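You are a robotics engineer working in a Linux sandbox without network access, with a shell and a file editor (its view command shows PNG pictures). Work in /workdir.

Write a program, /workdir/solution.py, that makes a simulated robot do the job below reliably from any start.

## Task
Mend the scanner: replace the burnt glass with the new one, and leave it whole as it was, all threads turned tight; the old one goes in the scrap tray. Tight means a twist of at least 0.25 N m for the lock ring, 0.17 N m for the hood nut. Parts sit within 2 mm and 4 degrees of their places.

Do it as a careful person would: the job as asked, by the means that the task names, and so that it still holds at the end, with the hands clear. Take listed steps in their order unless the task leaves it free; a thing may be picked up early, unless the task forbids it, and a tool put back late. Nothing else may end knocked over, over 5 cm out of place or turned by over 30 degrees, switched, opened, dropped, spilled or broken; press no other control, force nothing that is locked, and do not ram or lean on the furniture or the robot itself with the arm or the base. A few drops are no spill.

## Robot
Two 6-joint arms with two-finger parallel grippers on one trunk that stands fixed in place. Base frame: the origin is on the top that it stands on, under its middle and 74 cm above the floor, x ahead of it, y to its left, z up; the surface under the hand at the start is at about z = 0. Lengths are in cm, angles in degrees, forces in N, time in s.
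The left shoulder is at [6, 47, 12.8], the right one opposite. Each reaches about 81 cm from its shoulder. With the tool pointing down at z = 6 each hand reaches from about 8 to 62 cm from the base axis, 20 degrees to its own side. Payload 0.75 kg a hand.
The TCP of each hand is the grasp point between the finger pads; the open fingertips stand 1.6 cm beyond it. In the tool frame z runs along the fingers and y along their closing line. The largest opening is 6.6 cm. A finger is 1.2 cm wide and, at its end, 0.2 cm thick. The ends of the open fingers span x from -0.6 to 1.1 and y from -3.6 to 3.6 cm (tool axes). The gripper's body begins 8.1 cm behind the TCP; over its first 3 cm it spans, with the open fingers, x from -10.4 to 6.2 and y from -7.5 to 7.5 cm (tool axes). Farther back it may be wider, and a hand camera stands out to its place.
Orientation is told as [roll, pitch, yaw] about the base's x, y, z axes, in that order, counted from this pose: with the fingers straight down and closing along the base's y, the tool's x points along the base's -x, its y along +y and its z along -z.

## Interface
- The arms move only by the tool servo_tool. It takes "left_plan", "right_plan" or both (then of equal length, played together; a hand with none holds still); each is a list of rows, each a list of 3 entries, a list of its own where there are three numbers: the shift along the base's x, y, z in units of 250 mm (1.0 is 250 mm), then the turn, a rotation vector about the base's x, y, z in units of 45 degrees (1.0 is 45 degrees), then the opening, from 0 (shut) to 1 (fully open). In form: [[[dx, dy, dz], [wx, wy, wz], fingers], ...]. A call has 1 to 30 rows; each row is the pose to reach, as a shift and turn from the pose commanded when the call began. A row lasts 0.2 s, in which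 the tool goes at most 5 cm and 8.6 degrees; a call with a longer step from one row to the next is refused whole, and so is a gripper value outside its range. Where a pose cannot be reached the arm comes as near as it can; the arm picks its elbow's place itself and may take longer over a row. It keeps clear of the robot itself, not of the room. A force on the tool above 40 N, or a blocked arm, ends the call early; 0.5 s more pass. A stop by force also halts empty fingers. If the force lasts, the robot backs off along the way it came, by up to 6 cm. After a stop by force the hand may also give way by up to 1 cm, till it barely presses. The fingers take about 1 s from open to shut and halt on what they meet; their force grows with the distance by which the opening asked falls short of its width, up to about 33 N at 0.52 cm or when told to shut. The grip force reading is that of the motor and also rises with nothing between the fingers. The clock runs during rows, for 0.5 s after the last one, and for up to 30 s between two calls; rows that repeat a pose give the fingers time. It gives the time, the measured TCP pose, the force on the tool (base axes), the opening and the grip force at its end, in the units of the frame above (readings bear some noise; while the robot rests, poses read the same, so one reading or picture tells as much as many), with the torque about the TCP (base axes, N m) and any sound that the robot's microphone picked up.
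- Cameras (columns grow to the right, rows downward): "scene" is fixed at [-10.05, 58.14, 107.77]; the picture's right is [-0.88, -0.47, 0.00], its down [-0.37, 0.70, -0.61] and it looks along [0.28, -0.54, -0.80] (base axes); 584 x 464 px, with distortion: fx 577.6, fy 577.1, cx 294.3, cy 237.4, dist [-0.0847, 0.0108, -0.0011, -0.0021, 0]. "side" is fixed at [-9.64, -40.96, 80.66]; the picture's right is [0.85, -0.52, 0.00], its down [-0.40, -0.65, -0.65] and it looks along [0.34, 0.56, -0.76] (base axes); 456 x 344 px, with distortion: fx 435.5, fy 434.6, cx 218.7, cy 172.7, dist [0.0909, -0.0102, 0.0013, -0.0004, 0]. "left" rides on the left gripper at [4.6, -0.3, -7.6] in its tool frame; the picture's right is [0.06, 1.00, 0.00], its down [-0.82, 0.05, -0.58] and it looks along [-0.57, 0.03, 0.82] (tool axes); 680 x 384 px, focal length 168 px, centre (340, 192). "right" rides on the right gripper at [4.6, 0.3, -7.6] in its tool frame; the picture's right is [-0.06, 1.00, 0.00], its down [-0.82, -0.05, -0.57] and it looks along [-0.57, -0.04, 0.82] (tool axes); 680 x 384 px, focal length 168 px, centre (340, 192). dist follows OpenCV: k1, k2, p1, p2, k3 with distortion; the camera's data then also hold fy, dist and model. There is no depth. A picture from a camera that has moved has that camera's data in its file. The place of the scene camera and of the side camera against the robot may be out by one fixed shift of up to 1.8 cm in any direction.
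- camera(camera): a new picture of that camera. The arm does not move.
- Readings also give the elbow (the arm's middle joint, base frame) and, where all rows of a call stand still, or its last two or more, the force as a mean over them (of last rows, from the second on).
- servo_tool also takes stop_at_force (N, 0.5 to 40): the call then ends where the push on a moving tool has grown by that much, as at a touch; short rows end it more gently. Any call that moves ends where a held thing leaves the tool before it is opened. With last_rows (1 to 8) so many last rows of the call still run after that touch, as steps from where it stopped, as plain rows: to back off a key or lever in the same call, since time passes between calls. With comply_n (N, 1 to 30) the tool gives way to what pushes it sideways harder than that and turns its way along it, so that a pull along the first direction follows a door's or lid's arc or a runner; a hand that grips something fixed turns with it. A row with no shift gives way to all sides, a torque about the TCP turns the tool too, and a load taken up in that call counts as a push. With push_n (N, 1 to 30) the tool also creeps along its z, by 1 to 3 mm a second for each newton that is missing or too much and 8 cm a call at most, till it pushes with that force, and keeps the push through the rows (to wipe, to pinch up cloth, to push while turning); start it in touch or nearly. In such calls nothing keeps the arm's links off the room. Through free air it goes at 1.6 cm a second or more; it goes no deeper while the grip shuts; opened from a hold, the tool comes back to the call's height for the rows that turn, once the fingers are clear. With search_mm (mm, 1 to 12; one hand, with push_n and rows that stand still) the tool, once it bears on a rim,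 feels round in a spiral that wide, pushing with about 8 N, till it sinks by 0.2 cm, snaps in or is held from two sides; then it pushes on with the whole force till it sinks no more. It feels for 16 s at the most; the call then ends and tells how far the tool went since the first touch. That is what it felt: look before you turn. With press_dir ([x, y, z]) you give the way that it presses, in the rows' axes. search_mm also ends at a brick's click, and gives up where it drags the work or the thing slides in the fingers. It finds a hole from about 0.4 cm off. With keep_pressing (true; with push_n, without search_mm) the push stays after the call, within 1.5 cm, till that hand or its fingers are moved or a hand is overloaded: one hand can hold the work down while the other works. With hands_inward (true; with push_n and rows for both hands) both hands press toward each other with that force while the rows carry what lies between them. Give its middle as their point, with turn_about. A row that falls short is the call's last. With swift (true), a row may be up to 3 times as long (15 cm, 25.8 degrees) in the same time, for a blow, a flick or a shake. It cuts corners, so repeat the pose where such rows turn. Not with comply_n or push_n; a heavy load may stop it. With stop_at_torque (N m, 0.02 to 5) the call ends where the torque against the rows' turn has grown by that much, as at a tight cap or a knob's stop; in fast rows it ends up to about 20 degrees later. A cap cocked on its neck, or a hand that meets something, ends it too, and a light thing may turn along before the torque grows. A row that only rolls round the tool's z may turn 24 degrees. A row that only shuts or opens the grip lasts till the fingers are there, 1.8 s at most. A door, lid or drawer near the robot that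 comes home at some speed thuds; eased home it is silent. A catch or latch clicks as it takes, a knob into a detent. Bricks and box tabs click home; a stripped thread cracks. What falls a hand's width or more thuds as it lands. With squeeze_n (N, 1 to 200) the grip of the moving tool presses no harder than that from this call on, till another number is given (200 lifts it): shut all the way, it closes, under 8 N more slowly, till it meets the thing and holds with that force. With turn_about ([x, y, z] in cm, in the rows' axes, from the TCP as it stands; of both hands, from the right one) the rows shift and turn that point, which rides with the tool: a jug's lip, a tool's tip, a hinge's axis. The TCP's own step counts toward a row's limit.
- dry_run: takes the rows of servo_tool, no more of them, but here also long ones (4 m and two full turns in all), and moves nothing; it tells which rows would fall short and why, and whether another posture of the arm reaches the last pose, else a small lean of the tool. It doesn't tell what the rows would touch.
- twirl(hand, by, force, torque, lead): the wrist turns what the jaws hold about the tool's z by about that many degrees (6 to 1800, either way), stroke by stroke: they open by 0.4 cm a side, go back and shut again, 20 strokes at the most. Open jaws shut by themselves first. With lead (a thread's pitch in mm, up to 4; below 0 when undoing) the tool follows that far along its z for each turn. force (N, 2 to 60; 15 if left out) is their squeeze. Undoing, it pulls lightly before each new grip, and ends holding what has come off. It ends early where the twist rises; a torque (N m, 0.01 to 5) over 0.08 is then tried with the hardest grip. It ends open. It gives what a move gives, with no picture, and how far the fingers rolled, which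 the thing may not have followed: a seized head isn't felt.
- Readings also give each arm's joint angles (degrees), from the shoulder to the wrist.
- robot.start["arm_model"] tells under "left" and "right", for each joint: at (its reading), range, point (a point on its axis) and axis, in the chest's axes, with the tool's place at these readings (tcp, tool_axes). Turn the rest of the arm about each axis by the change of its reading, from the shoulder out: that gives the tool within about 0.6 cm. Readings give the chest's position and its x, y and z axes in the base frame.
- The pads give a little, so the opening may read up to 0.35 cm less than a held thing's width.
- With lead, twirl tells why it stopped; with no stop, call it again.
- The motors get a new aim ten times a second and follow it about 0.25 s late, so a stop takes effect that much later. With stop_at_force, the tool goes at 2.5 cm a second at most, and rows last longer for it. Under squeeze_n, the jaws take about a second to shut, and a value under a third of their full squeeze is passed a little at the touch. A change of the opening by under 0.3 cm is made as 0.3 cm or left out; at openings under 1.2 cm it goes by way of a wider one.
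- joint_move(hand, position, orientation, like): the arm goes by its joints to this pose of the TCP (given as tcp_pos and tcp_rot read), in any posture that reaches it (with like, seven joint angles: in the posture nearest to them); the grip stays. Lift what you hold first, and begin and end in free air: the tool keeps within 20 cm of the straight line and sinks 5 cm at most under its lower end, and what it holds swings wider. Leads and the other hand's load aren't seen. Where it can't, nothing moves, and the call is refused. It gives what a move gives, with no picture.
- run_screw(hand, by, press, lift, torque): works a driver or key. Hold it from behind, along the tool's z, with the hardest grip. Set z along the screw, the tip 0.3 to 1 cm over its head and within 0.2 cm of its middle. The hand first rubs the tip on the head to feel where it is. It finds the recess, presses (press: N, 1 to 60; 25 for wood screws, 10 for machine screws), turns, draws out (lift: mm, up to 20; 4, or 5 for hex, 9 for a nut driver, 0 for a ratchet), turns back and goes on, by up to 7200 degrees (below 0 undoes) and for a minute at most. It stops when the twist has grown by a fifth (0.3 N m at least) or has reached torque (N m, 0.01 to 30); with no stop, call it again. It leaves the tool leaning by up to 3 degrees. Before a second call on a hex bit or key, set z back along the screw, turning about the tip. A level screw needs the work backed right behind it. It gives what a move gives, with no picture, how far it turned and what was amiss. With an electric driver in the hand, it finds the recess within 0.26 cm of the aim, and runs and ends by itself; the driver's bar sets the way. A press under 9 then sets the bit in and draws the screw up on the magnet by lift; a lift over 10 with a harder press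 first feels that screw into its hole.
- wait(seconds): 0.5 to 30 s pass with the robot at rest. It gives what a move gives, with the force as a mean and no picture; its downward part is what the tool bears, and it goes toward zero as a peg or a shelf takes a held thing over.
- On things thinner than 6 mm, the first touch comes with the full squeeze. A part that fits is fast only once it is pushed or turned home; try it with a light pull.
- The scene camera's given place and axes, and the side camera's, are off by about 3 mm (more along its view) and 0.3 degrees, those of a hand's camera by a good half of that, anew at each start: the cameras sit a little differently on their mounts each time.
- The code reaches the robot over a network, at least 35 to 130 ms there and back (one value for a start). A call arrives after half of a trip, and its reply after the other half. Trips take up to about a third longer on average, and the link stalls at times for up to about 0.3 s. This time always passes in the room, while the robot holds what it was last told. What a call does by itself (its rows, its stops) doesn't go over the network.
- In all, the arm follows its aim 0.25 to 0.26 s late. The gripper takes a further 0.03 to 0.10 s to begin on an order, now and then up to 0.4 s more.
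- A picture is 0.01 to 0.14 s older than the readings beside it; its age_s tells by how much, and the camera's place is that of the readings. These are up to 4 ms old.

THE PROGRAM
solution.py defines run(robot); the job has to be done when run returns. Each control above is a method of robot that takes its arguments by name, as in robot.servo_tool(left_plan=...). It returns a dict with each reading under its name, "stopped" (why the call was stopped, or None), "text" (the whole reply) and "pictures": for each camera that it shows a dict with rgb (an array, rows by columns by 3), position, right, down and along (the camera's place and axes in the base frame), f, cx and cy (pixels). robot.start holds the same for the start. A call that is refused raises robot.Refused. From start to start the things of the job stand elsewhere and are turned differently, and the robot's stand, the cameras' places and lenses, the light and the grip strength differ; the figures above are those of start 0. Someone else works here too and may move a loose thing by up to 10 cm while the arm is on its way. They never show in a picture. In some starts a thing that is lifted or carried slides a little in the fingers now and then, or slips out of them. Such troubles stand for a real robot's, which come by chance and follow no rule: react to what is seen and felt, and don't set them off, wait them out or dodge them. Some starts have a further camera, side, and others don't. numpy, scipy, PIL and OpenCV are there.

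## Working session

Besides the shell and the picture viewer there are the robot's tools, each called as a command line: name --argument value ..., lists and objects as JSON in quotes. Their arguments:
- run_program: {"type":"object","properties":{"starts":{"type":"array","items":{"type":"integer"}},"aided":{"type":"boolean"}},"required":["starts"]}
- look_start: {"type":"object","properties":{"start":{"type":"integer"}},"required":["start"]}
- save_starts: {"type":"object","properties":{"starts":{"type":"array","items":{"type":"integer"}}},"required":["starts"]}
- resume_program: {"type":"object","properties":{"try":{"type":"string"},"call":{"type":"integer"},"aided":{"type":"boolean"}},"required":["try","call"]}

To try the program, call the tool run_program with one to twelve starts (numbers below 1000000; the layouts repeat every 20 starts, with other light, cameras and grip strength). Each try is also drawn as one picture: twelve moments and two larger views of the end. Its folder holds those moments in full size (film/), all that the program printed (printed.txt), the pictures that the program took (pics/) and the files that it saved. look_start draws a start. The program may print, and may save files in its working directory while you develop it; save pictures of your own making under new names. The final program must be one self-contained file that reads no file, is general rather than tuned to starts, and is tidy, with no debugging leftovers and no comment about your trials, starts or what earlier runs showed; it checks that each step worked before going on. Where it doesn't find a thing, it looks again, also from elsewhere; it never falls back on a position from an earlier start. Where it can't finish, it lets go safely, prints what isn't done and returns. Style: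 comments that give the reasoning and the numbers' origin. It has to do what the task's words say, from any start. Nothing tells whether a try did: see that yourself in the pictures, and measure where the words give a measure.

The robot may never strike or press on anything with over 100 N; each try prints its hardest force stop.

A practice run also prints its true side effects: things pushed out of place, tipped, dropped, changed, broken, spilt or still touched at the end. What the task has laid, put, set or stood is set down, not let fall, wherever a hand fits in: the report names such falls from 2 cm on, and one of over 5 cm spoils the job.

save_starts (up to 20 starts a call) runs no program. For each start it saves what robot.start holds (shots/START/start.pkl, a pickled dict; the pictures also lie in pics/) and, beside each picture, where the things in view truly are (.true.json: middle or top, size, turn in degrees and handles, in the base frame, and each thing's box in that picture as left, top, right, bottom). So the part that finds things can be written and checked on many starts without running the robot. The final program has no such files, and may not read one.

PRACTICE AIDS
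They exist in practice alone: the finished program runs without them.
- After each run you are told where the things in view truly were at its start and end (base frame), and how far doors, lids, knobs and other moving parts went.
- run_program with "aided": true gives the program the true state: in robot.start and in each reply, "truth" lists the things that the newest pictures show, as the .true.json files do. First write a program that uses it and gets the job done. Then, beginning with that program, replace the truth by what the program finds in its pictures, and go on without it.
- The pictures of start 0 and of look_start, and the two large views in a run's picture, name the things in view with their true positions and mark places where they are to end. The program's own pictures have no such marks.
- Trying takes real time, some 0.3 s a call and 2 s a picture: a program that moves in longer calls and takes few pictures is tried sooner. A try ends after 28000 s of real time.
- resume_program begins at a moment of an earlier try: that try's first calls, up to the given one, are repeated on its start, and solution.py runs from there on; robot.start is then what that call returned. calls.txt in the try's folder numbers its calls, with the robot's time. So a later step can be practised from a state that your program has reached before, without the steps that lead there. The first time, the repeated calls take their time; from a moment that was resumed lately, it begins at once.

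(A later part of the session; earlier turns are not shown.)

```bash
cd /workdir; cat src/c_arm.py
```

```text
class Arm:
    """One arm.  It keeps its command in joint angles and makes up for the joints' friction."""

    # A moving joint trails its command by about this much (low ends of measured values,
    # since too much would overshoot).
    FRICTION = np.array([0.22, 0.6, 0.33, 0.1, 0.08, 0.3])
    ROLL = 160.0                              # the wrist rolls 175 degrees each way

    def __init__(self, robot, side, survey):
        self.robot, self.side, self.survey = robot, side, survey
        start = robot.start
        self.chain = Chain(start["arm_model"][side], np.array(start["chest position"]), start["chest axes"])
        self.roll_sense = np.sign(self.chain.axes[5, 2])
        self.mount = None
        self.opening = start[side + "_gripper_width"]
        self.load = np.zeros(6)               # the share of the command that friction is holding back
        self.note(start)
        self.command = self.chain.inverse(self.read_tcp, facing(round(yaw_of(self.read_axes) / 5) * 5), self.q)
        self.sag = self.command - self.q

    def note(self, reply):
        def get(name):
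            return np.array(reply[f"{self.side}_{name}"])

        self.read_tcp = get("tcp_pos")
        self.read_axes = Rotation.from_euler("xyz", get("tcp_rot"), degrees=True).as_matrix() @ DOWN
        self.force, self.torque = get("wrist_force"), get("wrist_torque")
        self.width = float(get("gripper_width"))
        q = get("joint angles")[Chain.REAL]
        # The pose is read more finely than the joint angles.
        fine = self.chain.inverse(self.read_tcp, self.read_axes, q)
        self.q = q if fine is None else fine

    def pose(self):
        """True TCP and tool axes, as far as the pictures have told."""
        return self.chain.forward(self.q + self.survey.offsets(self.side))[:2]

    def camera(self, errors):
        """The hand camera's place and axes, given the errors of the joints and of its own turn."""
        tcp, axes, _ = self.chain.forward(self.q + errors[:6])
        tips, turned = tcp + TIP * axes[:, 2], axes @ rot(errors[6:])   # the fingertips fix its place
        return tips + turned @ (self.mount[0] - TIP * UP), turned @ self.mount[1]

    def look(self):
        picture = self.robot.camera(camera=self.side)["pictures"][self.side]
        if self.mount is None:
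            self.mount = camera_mount(picture, self.side, self.width)
        if self.mount is None:
            raise Trouble(f"the {self.side} camera does not show its fingers")
        view = View(picture, *self.camera(self.survey.errors(self.side)))
        view.hidden = finger_mask(picture, self.mount, self.width)
        return view

    def rows(self, commands, openings):
        tcp, axes, _ = self.chain.forward(self.command)
        rows, before = [], np.zeros(3)
        for command, opening in zip(commands, openings):
            to, to_axes, _ = self.chain.forward(command)
            turn = rotvec(to_axes @ axes.T)
            if length(turn - before) > 180:   # count on past half a turn
                turn *= 1 - 360 / length(turn)
            rows.append([list((to - tcp) / 25), list(turn / 45), min(opening / FULL_OPEN, 1.0)])
            before = turn
        return {self.side + "_plan": rows}

    def send(self, commands, openings=None, **options):
        """Play joint commands, one a row.  Tells whether a stop that was asked for ended them."""
        openings = openings or [self.opening] * len(commands)
        for first in range(0, len(commands), 30):
            batch = slice(first, first + 30)
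            reply = self.robot.servo_tool(**self.rows(commands[batch], openings[batch]), **options)
            self.note(reply)
            self.opening = openings[batch][-1]
            if reply["stopped"]:
                # The robot does not tell where its command stands now: near the arm is the best guess.
                self.command, self.load = self.q + self.sag, np.zeros(6)
                if "stop_at_torque" in options and "torque" in reply["stopped"]:
                    return True
                raise Trouble(reply["stopped"])
            for command in commands[batch]:
                self.load = np.clip(self.load + command - self.command, -self.FRICTION, self.FRICTION)
                self.command = np.array(command)
        return False

    def follow(self, path, opening=None, free=True):
        """Go through joint angles (as read), leading each joint by its friction.

        In free air, what is left of the gap to the command is the arm's sag."""
        commands, load = [], self.load
        before = self.q if free else self.command - self.sag - load
        travel = np.abs(path[-1] - before)[:5].max()
        for q in path:
            moving = np.abs(q - before) > 0.02
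            load = np.where(moving, np.sign(q - before) * self.FRICTION, load)
            before = np.where(moving, q, before)
            commands.append(q + self.sag + load)
        self.send(commands + commands[-1:], opening and [opening] * (len(commands) + 1))
        if free:
            self.sag += min(0.6 + 0.02 * travel, 1.0) * (self.command - self.q - self.load - self.sag)

    def bearing(self, point):
        return heading_of(point - self.chain.shoulder)

    def roll_for(self, tcp, axes):
        """How far the tool is turned against the arm's own heading, counter-clockwise from above."""
        return wrap(yaw_of(axes) - self.bearing(tcp))

    def joints_for(self, tcp, axes):
        """Joint angles (as read) that truly give a pose, or None."""
        near = self.chain.at.copy()
        near[0] += (self.bearing(tcp) - self.bearing(self.chain.tcp)) * np.sign(self.chain.axes[0, 2])
        near[5] += (self.roll_for(tcp, axes) - self.roll_for(self.chain.tcp, self.chain.tool)) * self.roll_sense
        q = self.chain.inverse(tcp, axes, near)
        return None if q is None else q - self.survey.offsets(self.side)

    def reaches(self, tcp, axes):
        """Whether a pose leaves all joints some room.  The elbow is straight at a reading of 11 degrees."""
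        q, (low, high) = self.joints_for(tcp, axes), self.chain.limits.T
        return q is not None and q[2] > 30 and q[4] > 20 and bool(((low + 5 < q) & (q < high - 5)).all())

    def polar(self, point):
        """Bearing, distance from the shoulder's axis, and height."""
        return np.array([self.bearing(point), length((point - self.chain.shoulder)[:2]), point[2]])

    def unpolar(self, bearing, radius, height):
        return np.r_[self.chain.shoulder[:2], height] + spin(bearing) @ [radius, 0, 0]

    def line(self, start, end, speed):
        """Poses along an arc round the shoulder that starts and ends gently.  The wrist rolls evenly."""
        (now, now_axes), (tcp, axes) = start, end
        first, change = self.polar(now), self.polar(tcp) - self.polar(now)
        turn = change[0] + self.roll_for(tcp, axes) - self.roll_for(now, now_axes)
        lean = rotvec(axes @ (spin(turn) @ now_axes).T)
        way = length(change * [np.radians(first[1] + max(change[1], 0)), 1, 1])
        count = int(np.ceil(1.5 * max(way / speed, (abs(turn) + length(lean)) / 6.5, 0.6)))
        times = np.arange(1, count + 1) / count
        return [(self.unpolar(*first + t * change), rot(t * lean) @ spin(t * turn) @ now_axes)
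                for t in times ** 2 * (3 - 2 * times)]

    def trace(self, poses, opening=None, free=True):
        path = [self.joints_for(*pose) for pose in poses]
        if any(q is None for q in path):
            raise Trouble(f"the {self.side} arm is too short")
        self.follow(path, opening, free)

    def move(self, tcp, axes, opening=None, speed=3.5, free=True):
        self.trace(self.line(self.pose(), (tcp, axes), speed), opening, free)

    def miss(self, point, axes, tip):
        """How far a point of the tool (`tip`) and its axes are from their aim, and the joints' effect on both."""
        tcp, now_axes, jacobian = self.chain.forward(self.q + self.survey.offsets(self.side))
        lever = now_axes @ tip
        jacobian[:3] += np.radians(np.cross(jacobian[3:].T, lever)).T
        return np.r_[point - tcp - lever, rotvec(axes @ now_axes.T)], jacobian

    def settle(self, point, axes, tip=np.zeros(3), within=0.07, height=0.25):
        """Bring a point of the tool to a place, with the tool's axes within a degree.

        The big joints stick and then jump by a millimetre, so the last correction is left
        to the wrist, at the price of a slight lean."""
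        scale, stress = 1 / np.array([within, within, height, 1.0, 1.0, 0.8]), np.array([5, 5, 1, 1, 1, 1])
        for _ in range(5):
            error, jacobian = self.miss(point, axes, tip)
            error *= scale
            if np.abs(error).max() < 1:
                return
            for joints in ([3, 4, 5], [0, 3, 4, 5], [1, 2, 3, 4, 5], [0, 1, 2, 3, 4, 5]):
                effect = jacobian[:, joints] * scale[:, None]
                step = np.zeros(6)
                step[joints] = np.linalg.lstsq(effect * stress[:, None], error * stress, rcond=None)[0]
                if np.abs(error - effect @ step[joints]).max() < 0.8:
                    break
            self.follow([self.q + step * k for k in np.linspace(0, 1, 2 + int(np.abs(step).max() / 2))[1:]])

    def lower(self, point, axes, tip):
        """Lower a point of the tool in small steps until it is at a place, or rests on something (then True).

        The big joints keep their direction, and so their friction; the wrist alone steers."""
        aim, lag, calm, steered = self.command - self.sag - self.load, 0.0, None, False
        error, jacobian = self.miss(point, axes, tip)
        while (gap := -error[2]) > 0.15:
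            steered = length(error[:2]) > 0.12 and not steered    # far off the line: steer first
            step = 0.0 if steered else 0.3
            aim = aim + self.rise(-step)
            aim[3:] += 0.8 * np.linalg.solve(jacobian[[0, 1, 5], 3:], np.clip(error[[0, 1, 5]], [-0.25, -0.25, -1], [0.25, 0.25, 1]))
            self.follow([aim], free=False)
            error, jacobian = self.miss(point, axes, tip)
            sunk = gap + error[2]
            lag += step - sunk
            calm = calm or max(self.force[2], 2.0)
            # The arm is a spring of some 25 N a centimetre, so this lag is a push of about 10 N.
            if step and (lag > 0.38 and sunk < 0.13 or self.force[2] > calm + 6):
                return True
        return False

    def grip(self, opening, **options):
        """Take all push out of the command (friction keeps the arm where it is), then work the fingers."""
        self.send([self.q + self.sag] * 3, [self.opening, self.opening, opening], **options)
        self.load = np.zeros(6)

    def rise(self, height):
        """The change of the joints that lifts the tool by a little."""
        return np.linalg.solve(self.chain.forward(self.q + self.survey.offsets(self.side))[2], [0, 0, height, 0, 0, 0])

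    @property
    def roll(self):
        return self.q[5] * self.roll_sense

    def stroke(self, angle, rise=0.0, pace=23.0, **options):
        """Roll the wrist, counter-clockwise from above for a positive angle, while rising."""
        change = self.rise(rise)
        change[5] += angle * self.roll_sense

        def rows(pace):
            return [self.command + change * share for share in np.linspace(0, 1, 2 + int(abs(angle) / pace))[1:]]

        try:
            return self.send(rows(pace), **options)
        except self.robot.Refused:            # only a pure roll may go faster than 8.6 degrees a row
            return self.send(rows(8.0), **options)
```

```bash
cd /workdir; cat src/d_survey.py src/e_parts.py
```

```text
class Survey:
    """A Kalman filter for the scanner's place and the errors of the joint readings.

    The scanner is screwed to the table and its black top is a sharp rectangle.  Each
    picture of it tells where the hand truly is; a fixed offset in each joint carries
    that over to other poses."""

    ARM = [1.0, 1.0, 1.0, 2.5, 2.5, 2.0, 0.2, 0.2, 0.2]          # spread of six offsets and the camera's turn
    DRIFT = np.array([0.03, 0.03, 0.03, 0.06, 0.06, 0.06, 0, 0, 0])   # play in the gears, from picture to picture

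    def __init__(self):
        self.state = np.zeros(21)             # the scanner's x, y and yaw; the left arm; the right arm
        self.cov = np.diag(np.array([1.2, 1.2, 3.0] + 2 * self.ARM) ** 2)

    @staticmethod
    def span(side):
        return slice(3, 12) if side == "left" else slice(12, 21)

    def errors(self, side):
        return self.state[self.span(side)]

    def offsets(self, side):
        return self.errors(side)[:6]

    @property
    def axes(self):
        return spin(self.state[2])

    def place(self, points):
        """Points of the scanner's frame in the base frame."""
        return np.asarray(points, float) @ self.axes.T + [*self.state[:2], 0.0]

    def aim(self, view, arm, state):
        """Set a view's camera pose, in the scanner's frame, for a state."""
        position, axes = arm.camera(state[self.span(arm.side)])
        back = spin(-state[2])
        view.position, view.axes = back @ (position - [*state[:2], 0.0]), back @ axes

    @staticmethod
    def plate_edges(view, solids):
        """The stretches of the top's four edges that a view (in the scanner's frame) shows."""
        hidden = view.hidden.copy()
        for solid in solids:
            view.cover(hidden, solid)
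        hidden = cv2.dilate(hidden, np.ones((7, 7), np.uint8)).astype(np.float32)
        hidden[:4] = hidden[-4:] = hidden[:, :4] = hidden[:, -4:] = 1
        corners = box(PLATE_X, PLATE_Y, PLATE_Z)
        for a, b in zip(corners, np.roll(corners, -1, 0)):
            tangent = (b - a) / length(b - a)
            points = a + np.arange(0.3, length(b - a) - 0.29, 0.2)[:, None] * tangent
            beyond = (view.position - a) @ np.cross(tangent, UP)
            if beyond > 0:                    # seen from outside, the black ends at the plate's lower edge
                points = points - PLATE_THICK * UP
            points = points[sample(hidden, view.project(points))[:, 0] == 0]
            if len(points) >= 8:
                yield points, -tangent

    def absorb(self, view, arm, state, points, targets, normals, noise):
        """The state, its covariance and the misfits once points have been seen on lines in a view."""
        def misfit(trial):
            self.aim(view, arm, trial)
            return ((targets - view.project(points)) * normals).sum(1)

        spread, units = noise, np.eye(len(state))
        for _ in range(4):
            error, slope = misfit(state), np.zeros((len(points), len(state)))
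            for k in [0, 1, 2, *range(len(state))[self.span(arm.side)]]:
                slope[:, k] = (error - misfit(state + 1e-3 * units[k])) / 1e-3
            gain = self.cov @ slope.T @ np.linalg.inv(slope @ self.cov @ slope.T + np.diag(spread ** 2))
            state = self.state + gain @ (error + slope @ (state - self.state))
            error = misfit(state)
            spread = noise * np.sqrt(1 + (error / noise / 2) ** 4)       # a false edge loses its say
        cov = self.cov - gain @ slope @ self.cov
        return state, (cov + cov.T) / 2, error

    def update(self, view, arm, solids, rough=None):
        """Correct the state from a hand's view, in which `solids` hide some of the plate.

        `rough` is the scanner's foot and axes as that view suggests, for a first picture.
        Gives the number of edges that agreed; the view gets its corrected pose."""
        span, state, agreed = self.span(arm.side), self.state, 0
        self.cov[span, span] += np.diag(self.DRIFT ** 2)
        solids = [(solid - self.place([0, 0, 0])) @ self.axes for solid in solids]
        if rough:
            corners = np.repeat(box(PLATE_X, PLATE_Y, PLATE_Z), 2, 0)
            targets = view.project(corners @ rough[1].T + rough[0])
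            state = self.absorb(view, arm, state, corners, targets, np.tile(np.eye(2), (4, 1)), np.full(8, 3.0))[0]
        for reach in (9, 4, 2) if rough else (5, 2):
            self.aim(view, arm, state)
            seen = []
            for points, tangent in self.plate_edges(view, solids):
                pixels, normals = view.outward(points, tangent)
                edge = straight_edge(view, pixels, normals, reach)
                for end, offset in zip((0, -1), edge[0] if edge else ()):
                    # Blur makes the black look 0.2 pixels larger.
                    seen.append((points[end], pixels[end] + (offset - 0.2) * normals[end], normals[end],
                                 np.hypot(0.3, 0.8 / np.sqrt(edge[1]))))
            if not seen:
                agreed = 0
                break
            points, targets, normals, noise = map(np.array, zip(*seen))
            state, cov, error = self.absorb(view, arm, state, points, targets, normals, noise)
            agreed = int((np.abs(error) < 2.5 * noise).reshape(-1, 2).all(1).sum())
        if agreed >= (3 if rough else 2):
            self.state, self.cov = state, cov
        view.position, view.axes = arm.camera(self.errors(arm.side))
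        return agreed


HUES = {"brass": 45.0, "red": 5.0, "blue": 214.0}


def ramp(value, low, high):
    return np.clip((value - low) / (high - low), 0, 1)


def paint(rgb, colour):
    """How much each pixel looks like a colour, from 0 to 1."""
    rgb = np.ascontiguousarray(rgb, np.float32)
    hue, saturation, value = np.moveaxis(cv2.cvtColor(rgb, cv2.COLOR_RGB2HSV), -1, 0)
    if colour in HUES:
        off = np.abs(wrap(hue - HUES[colour]))
        return ramp(off, 26, 14) * ramp(saturation * value / (value + 8), 0.28, 0.45)
    # The table's green exceeds its red and blue by a fifth; the light's cast is under a twentieth.
    green = (rgb[..., 1] - (rgb[..., 0] + rgb[..., 2]) / 2) / (value + 8)
    table = ramp(green, 0.07, 0.13) * ramp(np.abs(hue - 120), 60, 45)
    if colour == "table":
        return table
    light = np.median(value[table > 0.9]) if (table > 0.9).any() else np.median(value)
    if colour == "black":
        return ramp(value / light, 0.62, 0.42) * ramp(green, 0.16, 0.10)
    if colour == "paper":
        return ramp(value / light, 1.05, 1.3) * ramp(green, 0.13, 0.07) * ramp(saturation, 0.35, 0.25)
    return ramp(green, 0.13, 0.07) * ramp(saturation, 0.35, 0.22) * ramp(value / light, 0.5, 0.75)   # silver


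def rim(radius, z, y=0.0):
    return circle([0.0, y, z], radius, int(16 + 20 * radius))


def round_hull(points, flat, spacing):
    """Evenly spaced points round the convex outline that some points have when flattened, and its normals."""
    order = cv2.convexHull(flat.astype(np.float32), returnPoints=False)[:, 0]
    order = np.r_[order, order[0]]
    edges = np.diff(flat[order], axis=0)
    run = np.r_[0, np.cumsum(np.linalg.norm(edges, axis=1))]
    at = np.arange(0, run[-1], min(spacing, run[-1] / 24))
    edges = edges[np.searchsorted(run, at, "right") - 1]
    return (np.stack([np.interp(at, run, column) for column in points[order].T], 1),
            np.c_[edges[:, 1], -edges[:, 0]] / np.linalg.norm(edges, axis=1)[:, None])


def hull_rim(points, spacing=0.3):
    return round_hull(points, points[:, :2], spacing)[0]


def depth_outside(pixels, others):
    """How far pixels lie outside of the convex outline of others (below 0: inside)."""
    hull = cv2.convexHull(others.astype(np.float32))[:, 0]
    edges = np.roll(hull, -1, 0) - hull
    normals = np.c_[edges[:, 1], -edges[:, 0]] / (np.linalg.norm(edges, axis=1)[:, None] + 1e-9)
    return (pixels @ normals.T - (hull * normals).sum(1)).max(1)


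class Shape:
    """A part in its own frame, whose origin is the middle of its foot.

    It is made of convex bodies and has a bore, all given by their rims from the top down.
    The bore's wall shows its colour to some depth.  The fingers take the part by its waist, a height."""

    def __init__(self, colour, bodies, bore, depth, waist):
        self.colour, self.bodies, self.waist = colour, [np.vstack(rims) for rims in bodies], waist
        self.bores = [[edge for edge in rims if abs(edge[0, 2] - rims[0][0, 2]) <= depth] for rims in (bore, bore[::-1])]
        self.points = np.vstack(self.bodies)
        self.height = self.points[:, 2].max()
        self.radius = self.points[self.points[:, 2] == self.height, 0].max()
        self.reach = np.linalg.norm(self.points[:, :2], axis=1).max()
        self.centre = self.points[:, 2].mean() * UP

    def bottom(self, axes):
        """The height of its lowest point over its foot."""
        return (self.points @ axes[2]).min()

    def bore(self, view, foot, axes):
        """The rims of the bore that count in a view, the nearest first."""
        return self.bores[0 if (view.position - foot) @ axes[:, 2] > self.waist else 1]

    def contour(self, view, foot, axes):
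        """Points on the outline that a view shows, and its normals in the picture."""
        def flat(points):
            return view.project(points @ axes.T + foot)

        found = []
        for body in self.bodies:
            points, normals = round_hull(body, flat(body), 4.0)
            seen = np.min([depth_outside(flat(points), flat(other)) for other in self.bodies], 0) > -0.1
            found.append((points[seen], normals[seen]))
        # Of the bore only the nearest narrow rim is sharp, where one sees past it and through the others.
        bore = self.bore(view, foot, axes)
        for edge in sorted(bore, key=lambda edge: edge[0, 0])[:1]:
            points, normals = round_hull(edge, flat(edge), 4.0)
            seen = np.max([depth_outside(flat(points), flat(other)) for other in bore], 0) < 0.1
            found.append((points[seen], -normals[seen]))
        return [np.vstack(column) for column in zip(*found)]

    def draw(self, view, foot, axes):
        """A mask of the pixels that have the part's colour."""
        mask, hole = np.zeros_like(view.hidden), np.full_like(view.hidden, any(self.bores))
        for body in self.bodies:
            view.cover(mask, body @ axes.T + foot)
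        for edge in self.bore(view, foot, axes):
            hole &= view.cover(np.zeros_like(mask), edge @ axes.T + foot)
        return mask & ~hole

    def shift_in(self, view, foot, axes, reach):
        """The shift in pixels, up to reach, that lays the part's picture on its colour best, and how well."""
        mask, colour = self.draw(view, foot, axes), view.paint(self.colour)
        halo = cv2.dilate(mask, np.ones((11, 11), np.uint8)) & ~mask
        free = view.hidden == 0
        if (mask * free).sum() < 30:
            return np.zeros(2), 0.0
        x, y, w, h = cv2.boundingRect(halo)

        def share(area):
            windows = [np.pad(np.float32(image), reach)[y:y + h + 2 * reach, x:x + w + 2 * reach] for image in (colour * free, free)]
            coloured, seen = (cv2.matchTemplate(window, np.float32(area[y:y + h, x:x + w]), cv2.TM_CCORR) for window in windows)
            return coloured / (seen + 0.1 * area.sum())

        _, best, _, where = cv2.minMaxLoc(share(mask) - share(halo))
        return np.array(where) - reach, best

    def overlap(self, view, foot, axes):
        """How well the part's picture and its colour agree in a view: their common area over their joint area."""
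        mask, free = self.draw(view, foot, axes), view.hidden == 0
        colour = view.paint(self.colour) * cv2.dilate(mask, np.ones((21, 21), np.uint8)) * free
        return float((colour * mask).sum() / (np.maximum(colour, mask * free).sum() + 10))

    def edges(self, view, foot, axes, reach):
        """Points of the outline, where a view shows them, their normals, and how far each is to be trusted."""
        points, normals = self.contour(view, foot, axes)
        pixels, colour = view.project(points @ axes.T + foot), view.paint(self.colour)
        if reach > 5:                         # too far to follow edges: shift the whole picture
            return points, pixels + self.shift_in(view, foot, axes, reach)[0], normals, np.ones(len(points))
        free = sample(np.float32(cv2.dilate(view.hidden, np.ones((5, 5), np.uint8))), pixels, outside=1)[:, 0] == 0
        if not free.any():
            return points[free], pixels[free], normals[free], np.zeros(0)
        points, pixels, normals = points[free], pixels[free], normals[free]
        offsets, inner, outer = profiles(view.rgb, pixels, normals, reach + 1)
        step = np.linalg.norm(outer - inner, axis=2)
        inside = profiles(colour, pixels - normals, normals, reach + 1)[1][..., 0]
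        outside = profiles(colour, pixels + normals, normals, reach + 1)[2][..., 0]
        score = np.minimum(step / 25, 1) * inside * (1.25 - outside) * np.exp(-0.5 * (offsets / reach) ** 2)
        offset, _ = peaks(offsets, step, offsets[score.argmax(1)])
        return points, pixels + offset[:, None] * normals, normals, np.minimum(score.max(1) / 0.6, 1)

    def fit(self, view, foot, axes, spread, search, frame=np.eye(3)):
        """Fit the pose to the outline in a view.  Gives foot, axes and a score for outline and colour, from 0 to 1.

        `spread` tells how far the guess may be off: three shifts of the waist and three turns
        about it, along the axes of `frame`.  In the picture it may be `search` pixels off."""
        waist, spread = foot + self.waist * axes[:, 2], np.array(spread, float)

        def pose(change):
            turned = rot(frame @ change[3:]) @ axes
            return waist + frame @ change[:3] - self.waist * turned[:, 2], turned

        def misfit(change):
            at, turned = pose(change)
            return ((targets - view.project(points @ turned.T + at)) * normals).sum(1)

        change = np.zeros(6)
        for reach in (search, 5, 3, 2, 1.5):
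            points, targets, normals, trust = self.edges(view, *pose(change), reach)
            if len(trust) < 12:
                return foot, axes, 0.0
            for k in range(5):
                error = misfit(change)
                slope = np.stack([(error - misfit(change + 1e-3 * unit)) / 1e-3 for unit in np.eye(6)], 1)
                agree = 1 / (1 + (error / (0.3 * reach)) ** 2) if k and reach <= 5 else 1.0
                # Neighbouring points err together, so each counts as good to 1.5 pixels only.
                weight = trust ** 2 * agree / 1.5 ** 2
                change += np.linalg.solve(slope.T @ (slope * weight[:, None]) + np.diag(spread ** -2),
                                          slope.T @ (error * weight) - change / spread ** 2)
        return *pose(change), float(np.mean(trust * (np.abs(error) < 1.0)) + self.overlap(view, *pose(change))) / 2

    def identify(self, views, middle):
        """Score, foot and axes of the pose that fits some views best, for a part that lies anyhow near a place."""
        def heat(view):
            size = view.focal[0] * self.radius / length(middle - view.position)
            blurred = cv2.GaussianBlur(view.paint(self.colour) * (view.hidden == 0), (0, 0), size)
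            return sample(blurred, view.project(grid), outside=0)

        def rough(axes):
            return -sum(self.shift_in(view, middle - axes @ self.centre, axes, 12)[1] for view in views)

        def refined(axes):
            """The cameras' places disagree by some millimetres, so the views are fitted one by one, and averaged."""
            foot = middle - axes @ self.centre
            for slack in (10.0, 4.0, 0.5):
                feet, turns, scores = zip(*(self.fit(view, foot, axes, [0.5] * 3 + [slack] * 3, 12) for view in views))
                foot, axes = np.mean(feet, 0), Rotation.from_matrix(turns).mean().as_matrix()
            return np.mean(scores), foot, axes

        grid = middle + np.stack(np.meshgrid(*[np.arange(-3, 3.1, 0.25)] * 3), -1).reshape(25, -1, 3)
        middle = grid.reshape(-1, 3)[sum(map(heat, views)).argmax()]
        rolls = range(0, 180, 15) if self.reach > 2 * self.radius else [0]
        turns = [spin(yaw) @ rot([0, tilt, 0]) @ spin(roll) for tilt in range(0, 181, 30)
                 for yaw in range(0, 360 if tilt % 180 else 1, 30) for roll in rolls[::3 if tilt % 180 else 1]]
        # Top and foot have much the same outline, so each good guess is also tried end for end.
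        return max((refined(axes @ rot([0, flip, 0])) for axes in sorted(turns, key=rough)[:3] for flip in (0, 180)),
                   key=lambda fit: fit[0])


# Radii and heights were fitted to outlines in hand-camera pictures.
NUT = Shape("brass", [[rim(1.155, 2.8), rim(1.14, 1.8)], [rim(0.55, 1.8), rim(0.55, 0.0)]], [rim(0.29, 2.8), rim(0.29, 0.0)], 0.0, 2.3)
GLASS = Shape("brass", [[rim(1.77, 1.5), rim(1.74, 0.0)]], [rim(1.31, z) for z in (1.5, 1.0, 0.5, 0.0)], 0.6, 0.75)
BURNT = Shape("brass", [GLASS.bodies], [], 0.0, 0.75)           # its pane is as brown as brass
SEAL = Shape("red", [[rim(2.06, 1.0), rim(2.06, 0.0)]], [rim(1.28, 1.0), rim(1.28, 0.7), rim(1.82, 0.0)], 1.0, 0.5)
RING = Shape("blue", [[rim(2.6, 2.5), rim(2.65, 0.0)]], [rim(1.42, 2.5), rim(1.42, 2.1), rim(2.27, 0.0)], 2.5, 1.25)
FLANGE = [hull_rim(np.vstack([rim(3.64, z), rim(1.21, z, STUD_Y), rim(1.21, z, -STUD_Y)])) for z in (0.0, 0.4)]
HOOD = Shape("silver", [FLANGE, [rim(3.2, 0.4), rim(3.25, 3.8), rim(2.1, 5.2)], [rim(2.1, 5.2), rim(2.03, 6.4)]],
             [rim(1.75, 6.4), rim(1.75, 5.2), rim(3.0, 0.0)], 1.5, 5.8)
```

```bash
cd /workdir; cat src/f_room.py src/h_job.py
```

```text
GRID = 0.25
TABLE = np.stack(np.meshgrid(np.arange(-12, 72, GRID), np.arange(-52, 52, GRID), indexing="ij"), -1)


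def plane(view, colour, z):
    """A colour's map over the table, were it all at one height."""
    return sample(colour, view.project(np.dstack([TABLE, np.full(TABLE.shape[:2], z)])), outside=0)[..., 0]


def match(view, probes, yaws=(0,), z=0.0, near=None, where=True):
    """Score, foot and axes of the pose at which a pattern of coloured points fits a view best.

    A probe is a colour, a weight (below 0 where that colour must not be) and points."""
    rows, columns = TABLE.shape[:2]
    score, pad = np.zeros((len(yaws), rows, columns), np.float32), int(30 / GRID)
    for colour, weight, points in probes:
        seen = view.paint(colour) * (view.hidden == 0)
        for height in set(points[:, 2]):
            level = np.pad(plane(view, seen, z + height), pad) * np.float32(weight / len(points))
            for layer, yaw in zip(score, yaws):
                for i, j, _ in np.round(points[points[:, 2] == height] @ spin(yaw).T / GRID).astype(int) + pad:
                    layer += level[i:i + rows, j:j + columns]
    far = 0.0 if near is None else 0.015 * np.linalg.norm(TABLE - near[:2], axis=2)
    score = np.where(where, score, -1.0)
    k, i, j = np.unravel_index((score - far).argmax(), score.shape)
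    return float(score[k, i, j]), np.r_[TABLE[i, j], z], spin(yaws[k])


def border(x, y, z):
    return hull_rim(box(x, y, z), 1.5)


def on_leaflet(across, up):
    """Points in the plane of the leaflet's face, whose top is 26.5 high and leans back by 14.7."""
    return np.array([[z * 14.7 / 26.5, y, max(z, 0.0)] for y in across for z in up])


def blob_for(shape):
    """A part's colour however it lies.  It fills half of its disc then, which is weighted up."""
    middle = [0, 0, shape.height / 2]
    disc = np.vstack([circle(middle, share * shape.radius, count) for share, count in ((0.3, 6), (0.6, 12), (0.9, 18))])
    return [(shape.colour, 1.8, disc), (shape.colour, -1.8, circle(middle, shape.reach + 1.3))]


GLASS_PROBES = [("brass", 1.0, circle([0, 0, 1.5], 1.54)), ("brass", -1.0, circle([0, 0, 1.5], 2.57))]
SCANNER_PROBES = [("brass", 0.5, np.vstack([circle([0, y, 9.4], 0.75, 8) for y in (-STUD_Y, STUD_Y)])),
                  ("black", 0.5, border(PLATE_X - 0.5, PLATE_Y - 0.5, PLATE_Z)),
                  ("black", -0.5, border(PLATE_X + 1.0, PLATE_Y + 1.0, PLATE_Z))]
TRAY_PROBES = [("red", 1.0, np.vstack([border(6.1, 4.6, 2.6), border(3.5, 2.0, 0.4)])), ("red", -1.0, border(7.6, 6.1, 2.6))]
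ALONG, RUNGS = np.arange(-20, 21, 4), np.arange(0.7, 26, 5)
LEAFLET_PROBES = [("paper", 1.0, np.vstack([on_leaflet(ALONG, RUNGS), on_leaflet(ALONG, [0.7]), on_leaflet([-20.3, 20.3], RUNGS)])),
                  ("paper", -0.7, np.vstack([on_leaflet(ALONG, [-1.5, 27.5]), on_leaflet([-22, 22], RUNGS)])),
                  ("table", 0.3, on_leaflet(ALONG, [-2.0]))]


def column(*rings):
    """A convex body from rings (x, y, z, radius)."""
    return np.vstack([circle(ring[:3], ring[3], 12) for ring in rings])


class Thing:
    """Something in the room: convex bodies in its own frame, and its pose (None until it is found)."""

    def __init__(self, name, bodies, probes=None, yaws=(0,), sure=0.75, foot=None):
        self.name, self.bodies = name, bodies
        self.probes, self.yaws, self.sure = probes, yaws, sure   # how to look for it, and the score of a good match
        self.planes = [np.unique(ConvexHull(body[::1 + len(body) // 40]).equations.round(3), axis=0) for body in bodies]
        self.foot, self.axes, self.lost = foot, np.eye(3), foot is None

    def solids(self):
        return [body @ self.axes.T + self.foot for body in self.bodies]

    def top(self):
        return np.vstack(self.solids())[:, 2].max()

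    def distance(self, points):
        """No more than the distance of each point from the thing."""
        local = (points - self.foot) @ self.axes
        return np.min([(local @ planes[:, :3].T + planes[:, 3]).max(-1) for planes in self.planes], 0)


class Part(Thing):
    """A part of the scanner, and how it is handled."""

    def __init__(self, name, shape, seat, gates, grip, opening, squeeze, tight=None, twist=0.0, mounted=True):
        super().__init__(name, shape.bodies, GLASS_PROBES if shape is GLASS else None, sure=0.55)
        self.shape = shape
        self.seat = np.array(seat, float)     # where its foot comes to rest (on a thread: its start), in the scanner's frame
        self.gates = gates                    # the heights of what it has to pass on the way there
        self.grip, self.opening, self.squeeze = grip, opening, squeeze   # the TCP's height over its foot, and the fingers
        self.tight, self.twist = tight, twist                            # a thread's end and the torque asked for
        self.mounted, self.lost = mounted, not mounted
        self.place = self.seat * [1, 1, 0] + (tight or seat[2]) * UP     # its foot while it is mounted
        self.dropped = False                  # whether it may lie anyhow
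        self.decoys = []                      # places where something else had its colour
        self.grasp = None                     # the tool's heading against it and its lean, if it is not round

    def middle(self):
        return self.foot + self.axes @ self.shape.centre


class Room:
    """What stands on the table, and where there is room."""

    def __init__(self, robot, survey):
        self.robot, self.survey = robot, survey
        self.scanner = Thing("scanner", [np.vstack([box(4.6, 10.4, 0), box(4.6, 8.8, PLATE_Z)])], SCANNER_PROBES, range(-90, 90, 5))
        self.posts = Thing("barrel and studs", [column((0, 0, 6, 2.3), (0, 0, 7.8, 2.3))]
                           + [column((0, y, 6, 0.3), (0, y, 7.5, 0.3)) for y in (-STUD_Y, STUD_Y)])
        self.tray = Thing("scrap tray", [np.vstack([box(6.5, 5.0, 0), box(6.5, 5.0, 2.6)])], TRAY_PROBES, range(-90, 90, 6))
        self.leaflet = Thing("leaflet", [np.vstack([on_leaflet([-21, 21], [0, 26.5]), box(9.7, 21, 0) + [9.7, 0, 0]])],
                             LEAFLET_PROBES, range(-44, 45, 2))
        # The robot's own mast leans back from its foot; each arm stands on a plate.
        bodies = [column((0, 0, 0, 5), (0, 0, 10, 5)), column((-1, 0, 10, 2.5), (-10, 0, 45, 2.5))]
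        for side in ("left", "right"):
            x, y, _ = robot.start["arm_model"][side]["point"][1]
            bodies += [column((x, y, 0, 11.5), (x, y, 2, 11.5)), column((x, y, 0, 7), (x, y, 16, 6))]
        self.body = Thing("robot", bodies, foot=np.zeros(3))
        # The scanner stands 40 cm from the wall behind it and 65 cm from the one to its right.
        self.walls = Thing("walls", [np.vstack([box(20, 150, z) + [60, 0, 0] for z in (-20, 150)]),
                                     np.vstack([box(150, 20, z) - [0, 85, 0] for z in (-20, 150)])])
        self.parts = []
        self.green = np.zeros(TABLE.shape[:2], bool)

    def things(self, *but):
        """All whose place is known.  What is mounted follows the survey."""
        if self.scanner.foot is not None:
            self.scanner.foot = self.posts.foot = self.walls.foot = self.survey.place([0, 0, 0])
            self.scanner.axes = self.posts.axes = self.survey.axes
            for part in self.parts:
                if part.mounted:
                    part.foot, part.axes = self.survey.place(part.place), self.survey.axes
        return [thing for thing in (self.scanner, self.posts, self.tray, self.leaflet, self.body, self.walls, *self.parts)
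                if thing.foot is not None and thing not in but]

    def clearance(self, points, *but):
        """The least distance of each set of points from all things."""
        return np.min([thing.distance(points).min(-1) for thing in self.things(*but)], 0)

    def bed(self, part, foot):
        """What a part lies on or in.  The fingers have to come close to that."""
        if self.on_seat(part, foot):
            return [self.scanner, self.posts] + [other for other in self.parts if other.mounted]
        return [self.scanner] if self.over_scanner(foot) else [self.tray] if self.in_tray(foot) else []

    def floor(self, point):
        return PLATE_Z if self.over_scanner(point, 0.5) and point[2] > 4 else 0.4 if self.in_tray(point) else 0.0

    def on_scanner(self):
        """All solids that stand on the scanner's top."""
        return [solid for thing in self.things() if self.over_scanner(thing.foot) for solid in thing.solids() if solid[:, 2].min() > 1]

    def over_scanner(self, point, margin=0.0):
        return bool((np.abs((point - self.survey.place([0, 0, 0])) @ self.survey.axes)[:2] - margin < [PLATE_X, PLATE_Y]).all())

    def on_seat(self, part, foot):
        return length((foot - self.survey.place(part.seat))[:2]) < 0.8 and foot[2] > PLATE_Z - 0.5

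    def on_thread(self, part):
        return part.mounted or self.on_seat(part, part.foot) and part.foot[2] < part.seat[2] + 0.3 and tilt_of(part.axes) < 6

    def fixed_views(self):
        for camera in ("scene", "side"):
            if camera in self.robot.start["pictures"]:
                yield View(self.robot.camera(camera=camera)["pictures"][camera])

    def note_table(self, view):
        self.green |= plane(view, view.paint("table"), 0.0) > 0.5

    def without(self, view, others):
        """A copy of a view in which some things count as hidden, with a margin for their doubtful places."""
        masked, mask = copy(view), np.zeros_like(view.hidden)
        for solid in [solid for other in others for solid in other.solids()]:
            view.cover(mask, solid)
        masked.hidden = cv2.dilate(mask, np.ones((9, 9), np.uint8)) | view.hidden
        return masked

    def doubles(self, part):
        """The things that have a part's colour.  The leaflet shows them all."""
        alike = {SEAL: [self.tray], HOOD: [self.body]}.get(part.shape, [])
        return [self.leaflet, *alike] + [other for other in self.things(part)
                                         if other in self.parts and other.shape.colour == part.shape.colour]

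    def spot(self, thing, view):
        """Score, foot and axes of a thing's best match in a view, away from all else that is known."""
        if thing in self.parts and thing.dropped:
            return self.spot_fallen(thing, view)
        others = () if thing in (self.scanner, self.leaflet) else self.things(thing, self.body, self.walls)
        return match(self.without(view, others), thing.probes, thing.yaws, near=thing.foot)

    def spot_fallen(self, part, view):
        """The same for a part that may lie anyhow, on the table or on the scanner."""
        fresh = cv2.distanceTransform(np.uint8(~self.green), cv2.DIST_L2, 3) * GRID < 7
        for decoy in part.decoys:
            fresh &= np.linalg.norm(TABLE - decoy[:2], axis=2) > 3
        off = np.abs((TABLE - self.survey.state[:2]) @ self.survey.axes[:2, :2])
        aloft = (off < [PLATE_X + 0.5, PLATE_Y + 0.5]).all(2)
        view = self.without(view, self.doubles(part))
        found = [match(view, blob_for(part.shape), z=PLATE_Z + 0.5, near=part.foot, where=fresh & aloft)]
        # What shows against the scanner's top lies on it, not behind it.
        view.cover(view.hidden, self.survey.place(box(PLATE_X, PLATE_Y, PLATE_Z)))
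        found.append(match(view, blob_for(part.shape), near=part.foot, where=fresh & ~aloft))
        return max(found, key=lambda found: found[0])

    def accept(self, thing, foot, axes):
        if thing is self.scanner:
            self.survey.state[:3] = *foot[:2], yaw_of(axes)
        elif thing.foot is not None:          # all things look the same half a turn on
            axes = spin(yaw_of(thing.axes) + wrap(yaw_of(axes) - yaw_of(thing.axes), 180))
        thing.foot, thing.axes, thing.lost = foot, axes, False

    def in_tray(self, point):
        return bool((np.abs((point - self.tray.foot) @ self.tray.axes) < [6.0, 4.5, 2.5]).all())

    def free_places(self, part):
        """Feet of the places where the table was seen bare under and round a part."""
        bare = cv2.distanceTransform(self.green.astype(np.uint8), cv2.DIST_L2, 3) * GRID
        feet = TABLE[::6, ::6][bare[::6, ::6] > min(part.shape.reach, 4.0) + 1.0]
        return np.c_[feet, np.zeros(len(feet))]


class Job:
    """The steps of the leaflet, each tried again when it does not work out."""

    TRIES = 8

    def __init__(self, robot):
        self.robot, self.survey = robot, Survey()
        self.room = Room(robot, self.survey)
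        self.hands = [Hand(robot, side, self.room) for side in ("left", "right")]
        # Heights are the scanner's own.  Each grip keeps the fingertips just above what
        # the part sits in, and each opening leaves 0.7 cm or more on either side.
        self.nuts = [Part("hood nut", NUT, (0, y, 7.2), [7.5], 3.3, 3.8, 200, tight=6.6, twist=0.17) for y in (STUD_Y, -STUD_Y)]
        self.hood = Part("hood", HOOD, (0, 0, 6.2), [9.6, 7.5], 6.9, 6.0, 200)
        self.ring = Part("lock ring", RING, (0, 0, 7.35), [9.3, 7.8], 2.8, FULL_OPEN, 200, tight=7.1, twist=0.25)
        self.seal = Part("seal ring", SEAL, (0, 0, 8.3), [8.8], 1.85, 5.6, 10)
        self.burnt = Part("burnt glass", BURNT, (0, 0, 7.3), [7.8], 2.3, 5.2, 15)
        self.new = Part("new glass", GLASS, (0, 0, 7.3), [7.8], 2.3, 5.2, 15, mounted=False)
        self.room.parts = [*self.nuts, self.hood, self.ring, self.seal, self.burnt, self.new]

    # Looking about

    def nearest(self, point):
        """Both hands, the nearer one first; the left one if that makes no odds."""
        return sorted(self.hands, key=lambda hand: length(hand.chain.shoulder - point) - (hand.side == "left"))

    def views(self, near=None):
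        """Pictures from ever more places: above the last known one, the fixed cameras, then all round."""
        if near is not None:
            hand = self.nearest(near)[0]
            above = np.r_[near[:2] + 0.15 * (hand.chain.shoulder - near)[:2], 18.0]
            pose = hand.stance([(above, facing(hand.bearing(near) + turn)) for turn in range(-90, 91, 30)], 0.0, FULL_OPEN, least=2.0)
            if pose:
                self.use(hand).travel(*pose, FULL_OPEN)
                yield hand.see()
        for hand in self.hands:
            hand.rest()
        yield from self.room.fixed_views()
        for turn, radius, height in ((45, 30, 31), (75, 30, 31), (10, 28, 31), (60, 38, 22), (30, 30, 20), (90, 30, 20)):
            for hand in self.hands:
                pose = hand.lookout(turn, radius, height)
                if height > 30 or not self.room.leaflet.lost and hand.stance([pose], 0.0, FULL_OPEN, least=3.0):
                    self.use(hand).travel(*pose)
                    yield hand.see()

    def find(self, *things):
        """Look for those of some things that are lost, until each has matched well."""
        best = {thing: (0.0,) for thing in things if thing.lost}
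        if not best:
            return
        for view in self.views(next(iter(best)).foot):
            self.room.note_table(view)
            for thing in [thing for thing in best if thing.lost]:
                found = self.room.spot(thing, view)
                best[thing] = max(best[thing], found, key=lambda found: found[0])
                if found[0] > thing.sure:
                    self.room.accept(thing, *found[1:])
            if not any(thing.lost for thing in best):
                return
        for thing in [thing for thing in best if thing.lost]:
            if best[thing][0] < 0.7 * thing.sure:
                raise Trouble(f"the {thing.name} is nowhere to be seen")
            self.room.accept(thing, *best[thing][1:])

    def locate(self, part):
        """Make sure that a part's place is known and, after a fall, how it lies."""
        self.find(part)
        if part.dropped:
            hand = next((hand for hand in self.nearest(part.foot) if len(hand.viewpoints(part.middle())) > 1), None)
            if hand is None:
                part.lost = True
                part.decoys.append(part.foot)
                raise Trouble(f"neither hand can get a close look at the {part.name}")
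            self.ready(hand).examine(part)
        self.room.things()

    def prepare(self):
        room = self.room
        for hand in self.hands:
            hand.look()
            if hand.pose()[0][2] < 30:        # back from the leaflet, and above it
                here = hand.pose()[0]
                hand.move(*hand.lookout(abs(hand.bearing(here)), min(length((here - hand.chain.shoulder)[:2]), 32.0)))
        self.find(room.scanner, room.leaflet, room.tray, self.new)
        for hand in self.hands:
            hand.rest()
        for view in room.fixed_views():
            room.note_table(view)

    # Handling

    def use(self, hand):
        """Clear the way for a hand."""
        for other in self.hands:
            if other is not hand:
                other.rest()
        return hand

    def ready(self, hand):
        if not self.use(hand).surveyed:
            hand.take_bearings()
        return hand

    def choose(self, part, hands, ways):
        """The first of some hands that can take a part in the first of some ways, and its pose for that."""
        for way, hand in product(ways, hands):
            if hand.grasp(part, part.foot, part.axes, way):
                self.ready(hand)
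                self.room.things()            # taking bearings has refined the scanner's place
                if pose := hand.grasp(part, part.foot, part.axes, way):
                    return hand, pose
        return None, None

    def take(self, part):
        """Pick a part up anyhow."""
        hand, pose = self.choose(part, self.nearest(part.foot), (SQUARE, RIGHTING, ANY))
        if hand is None:
            part.dropped = not part.mounted   # look at it afresh
            raise Trouble(f"neither hand can get at the {part.name}")
        hand.pick(part, pose)
        return hand

    def fetch(self, part, goal, ways=(SQUARE,)):
        """Pick a part up with a hand that can bring it to a goal.

        Where that cannot be done at once, it is first turned up, or passed on by way of the table."""
        takers = [hand for hand in self.nearest(goal[0]) if hand.grasp(part, *goal)]
        if not takers:
            raise Trouble(f"neither hand can bring the {part.name} to its place")
        for _ in range(5):                    # turning it up from its head takes two
            self.locate(part)
            hand, pose = self.choose(part, takers, ways)
            if hand:
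                hand.pick(part, pose)
                return hand
            self.take(part).park(takers[0])
        raise Trouble(f"the {part.name} cannot be taken as it lies")

    def take_off(self, part):
        self.locate(part)
        if self.room.over_scanner(part.foot, part.shape.radius + 1.0):
            self.take(part).park()
            self.locate(part)

    def discard(self, part):
        tray = self.room.tray
        self.find(tray)
        self.locate(part)
        if not self.room.in_tray(part.middle()):
            self.fetch(part, (tray.foot + 0.4 * UP, np.eye(3)), (SQUARE, RIGHTING)).discard()
            self.locate(part)
        if not self.room.in_tray(part.middle()):
            raise Trouble(f"the {part.name} is not in the tray")

    def put_on(self, part):
        if part.mounted:                      # its thread has taken, but is not tight yet
            hand, pose = self.choose(part, self.nearest(part.foot), [SQUARE])
            if hand is None:
                raise Trouble(f"neither hand can get at the {part.name}")
            hand.approach(part, pose)
            return hand.tighten(part)
        hand = self.fetch(part, (self.survey.place(part.seat), self.survey.axes))
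        hand.insert()
        if part.tight:
            hand.start_thread()
            hand.tighten(part)
        else:
            hand.leave_seated()

    def recover(self):
        """Get both hands empty and clear, setting down what they hold."""
        for hand in self.hands:
            for _ in range(4):
                try:
                    hand.recover()
                    break
                except (Trouble, self.robot.Refused) as trouble:
                    print(trouble)
            if hand.held:
                raise Trouble(f"the {hand.held.name} cannot be set down")

    def attempt(self, step, *parts):
        for left in reversed(range(self.TRIES)):
            try:
                return step(*parts)
            except (Trouble, self.robot.Refused) as trouble:
                print(f"{trouble}{'; trying again' * bool(left)}")
                self.recover()
        raise Trouble("gave up")

    def steps(self):
        outer = [*self.nuts, self.hood, self.ring, self.seal]
        return ([("find the scanner, the tray and the new glass", self.prepare)]
                + [(f"take off the {part.name}", self.take_off, part) for part in outer]
                + [("put the burnt glass in the tray", self.discard, self.burnt)]
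                + [(f"put on the {part.name}", self.put_on, part) for part in [self.new, *outer[::-1]]])


def mend(robot):
    job = Job(robot)
    steps = job.steps()
    try:
        while steps:
            job.attempt(*steps[0][1:])
            steps.pop(0)
        for hand in job.hands:
            hand.rest()
    except (Trouble, robot.Refused) as trouble:
        print(f"Stopped ({trouble}).  Not done: " + "; ".join(step[0] for step in steps))
```

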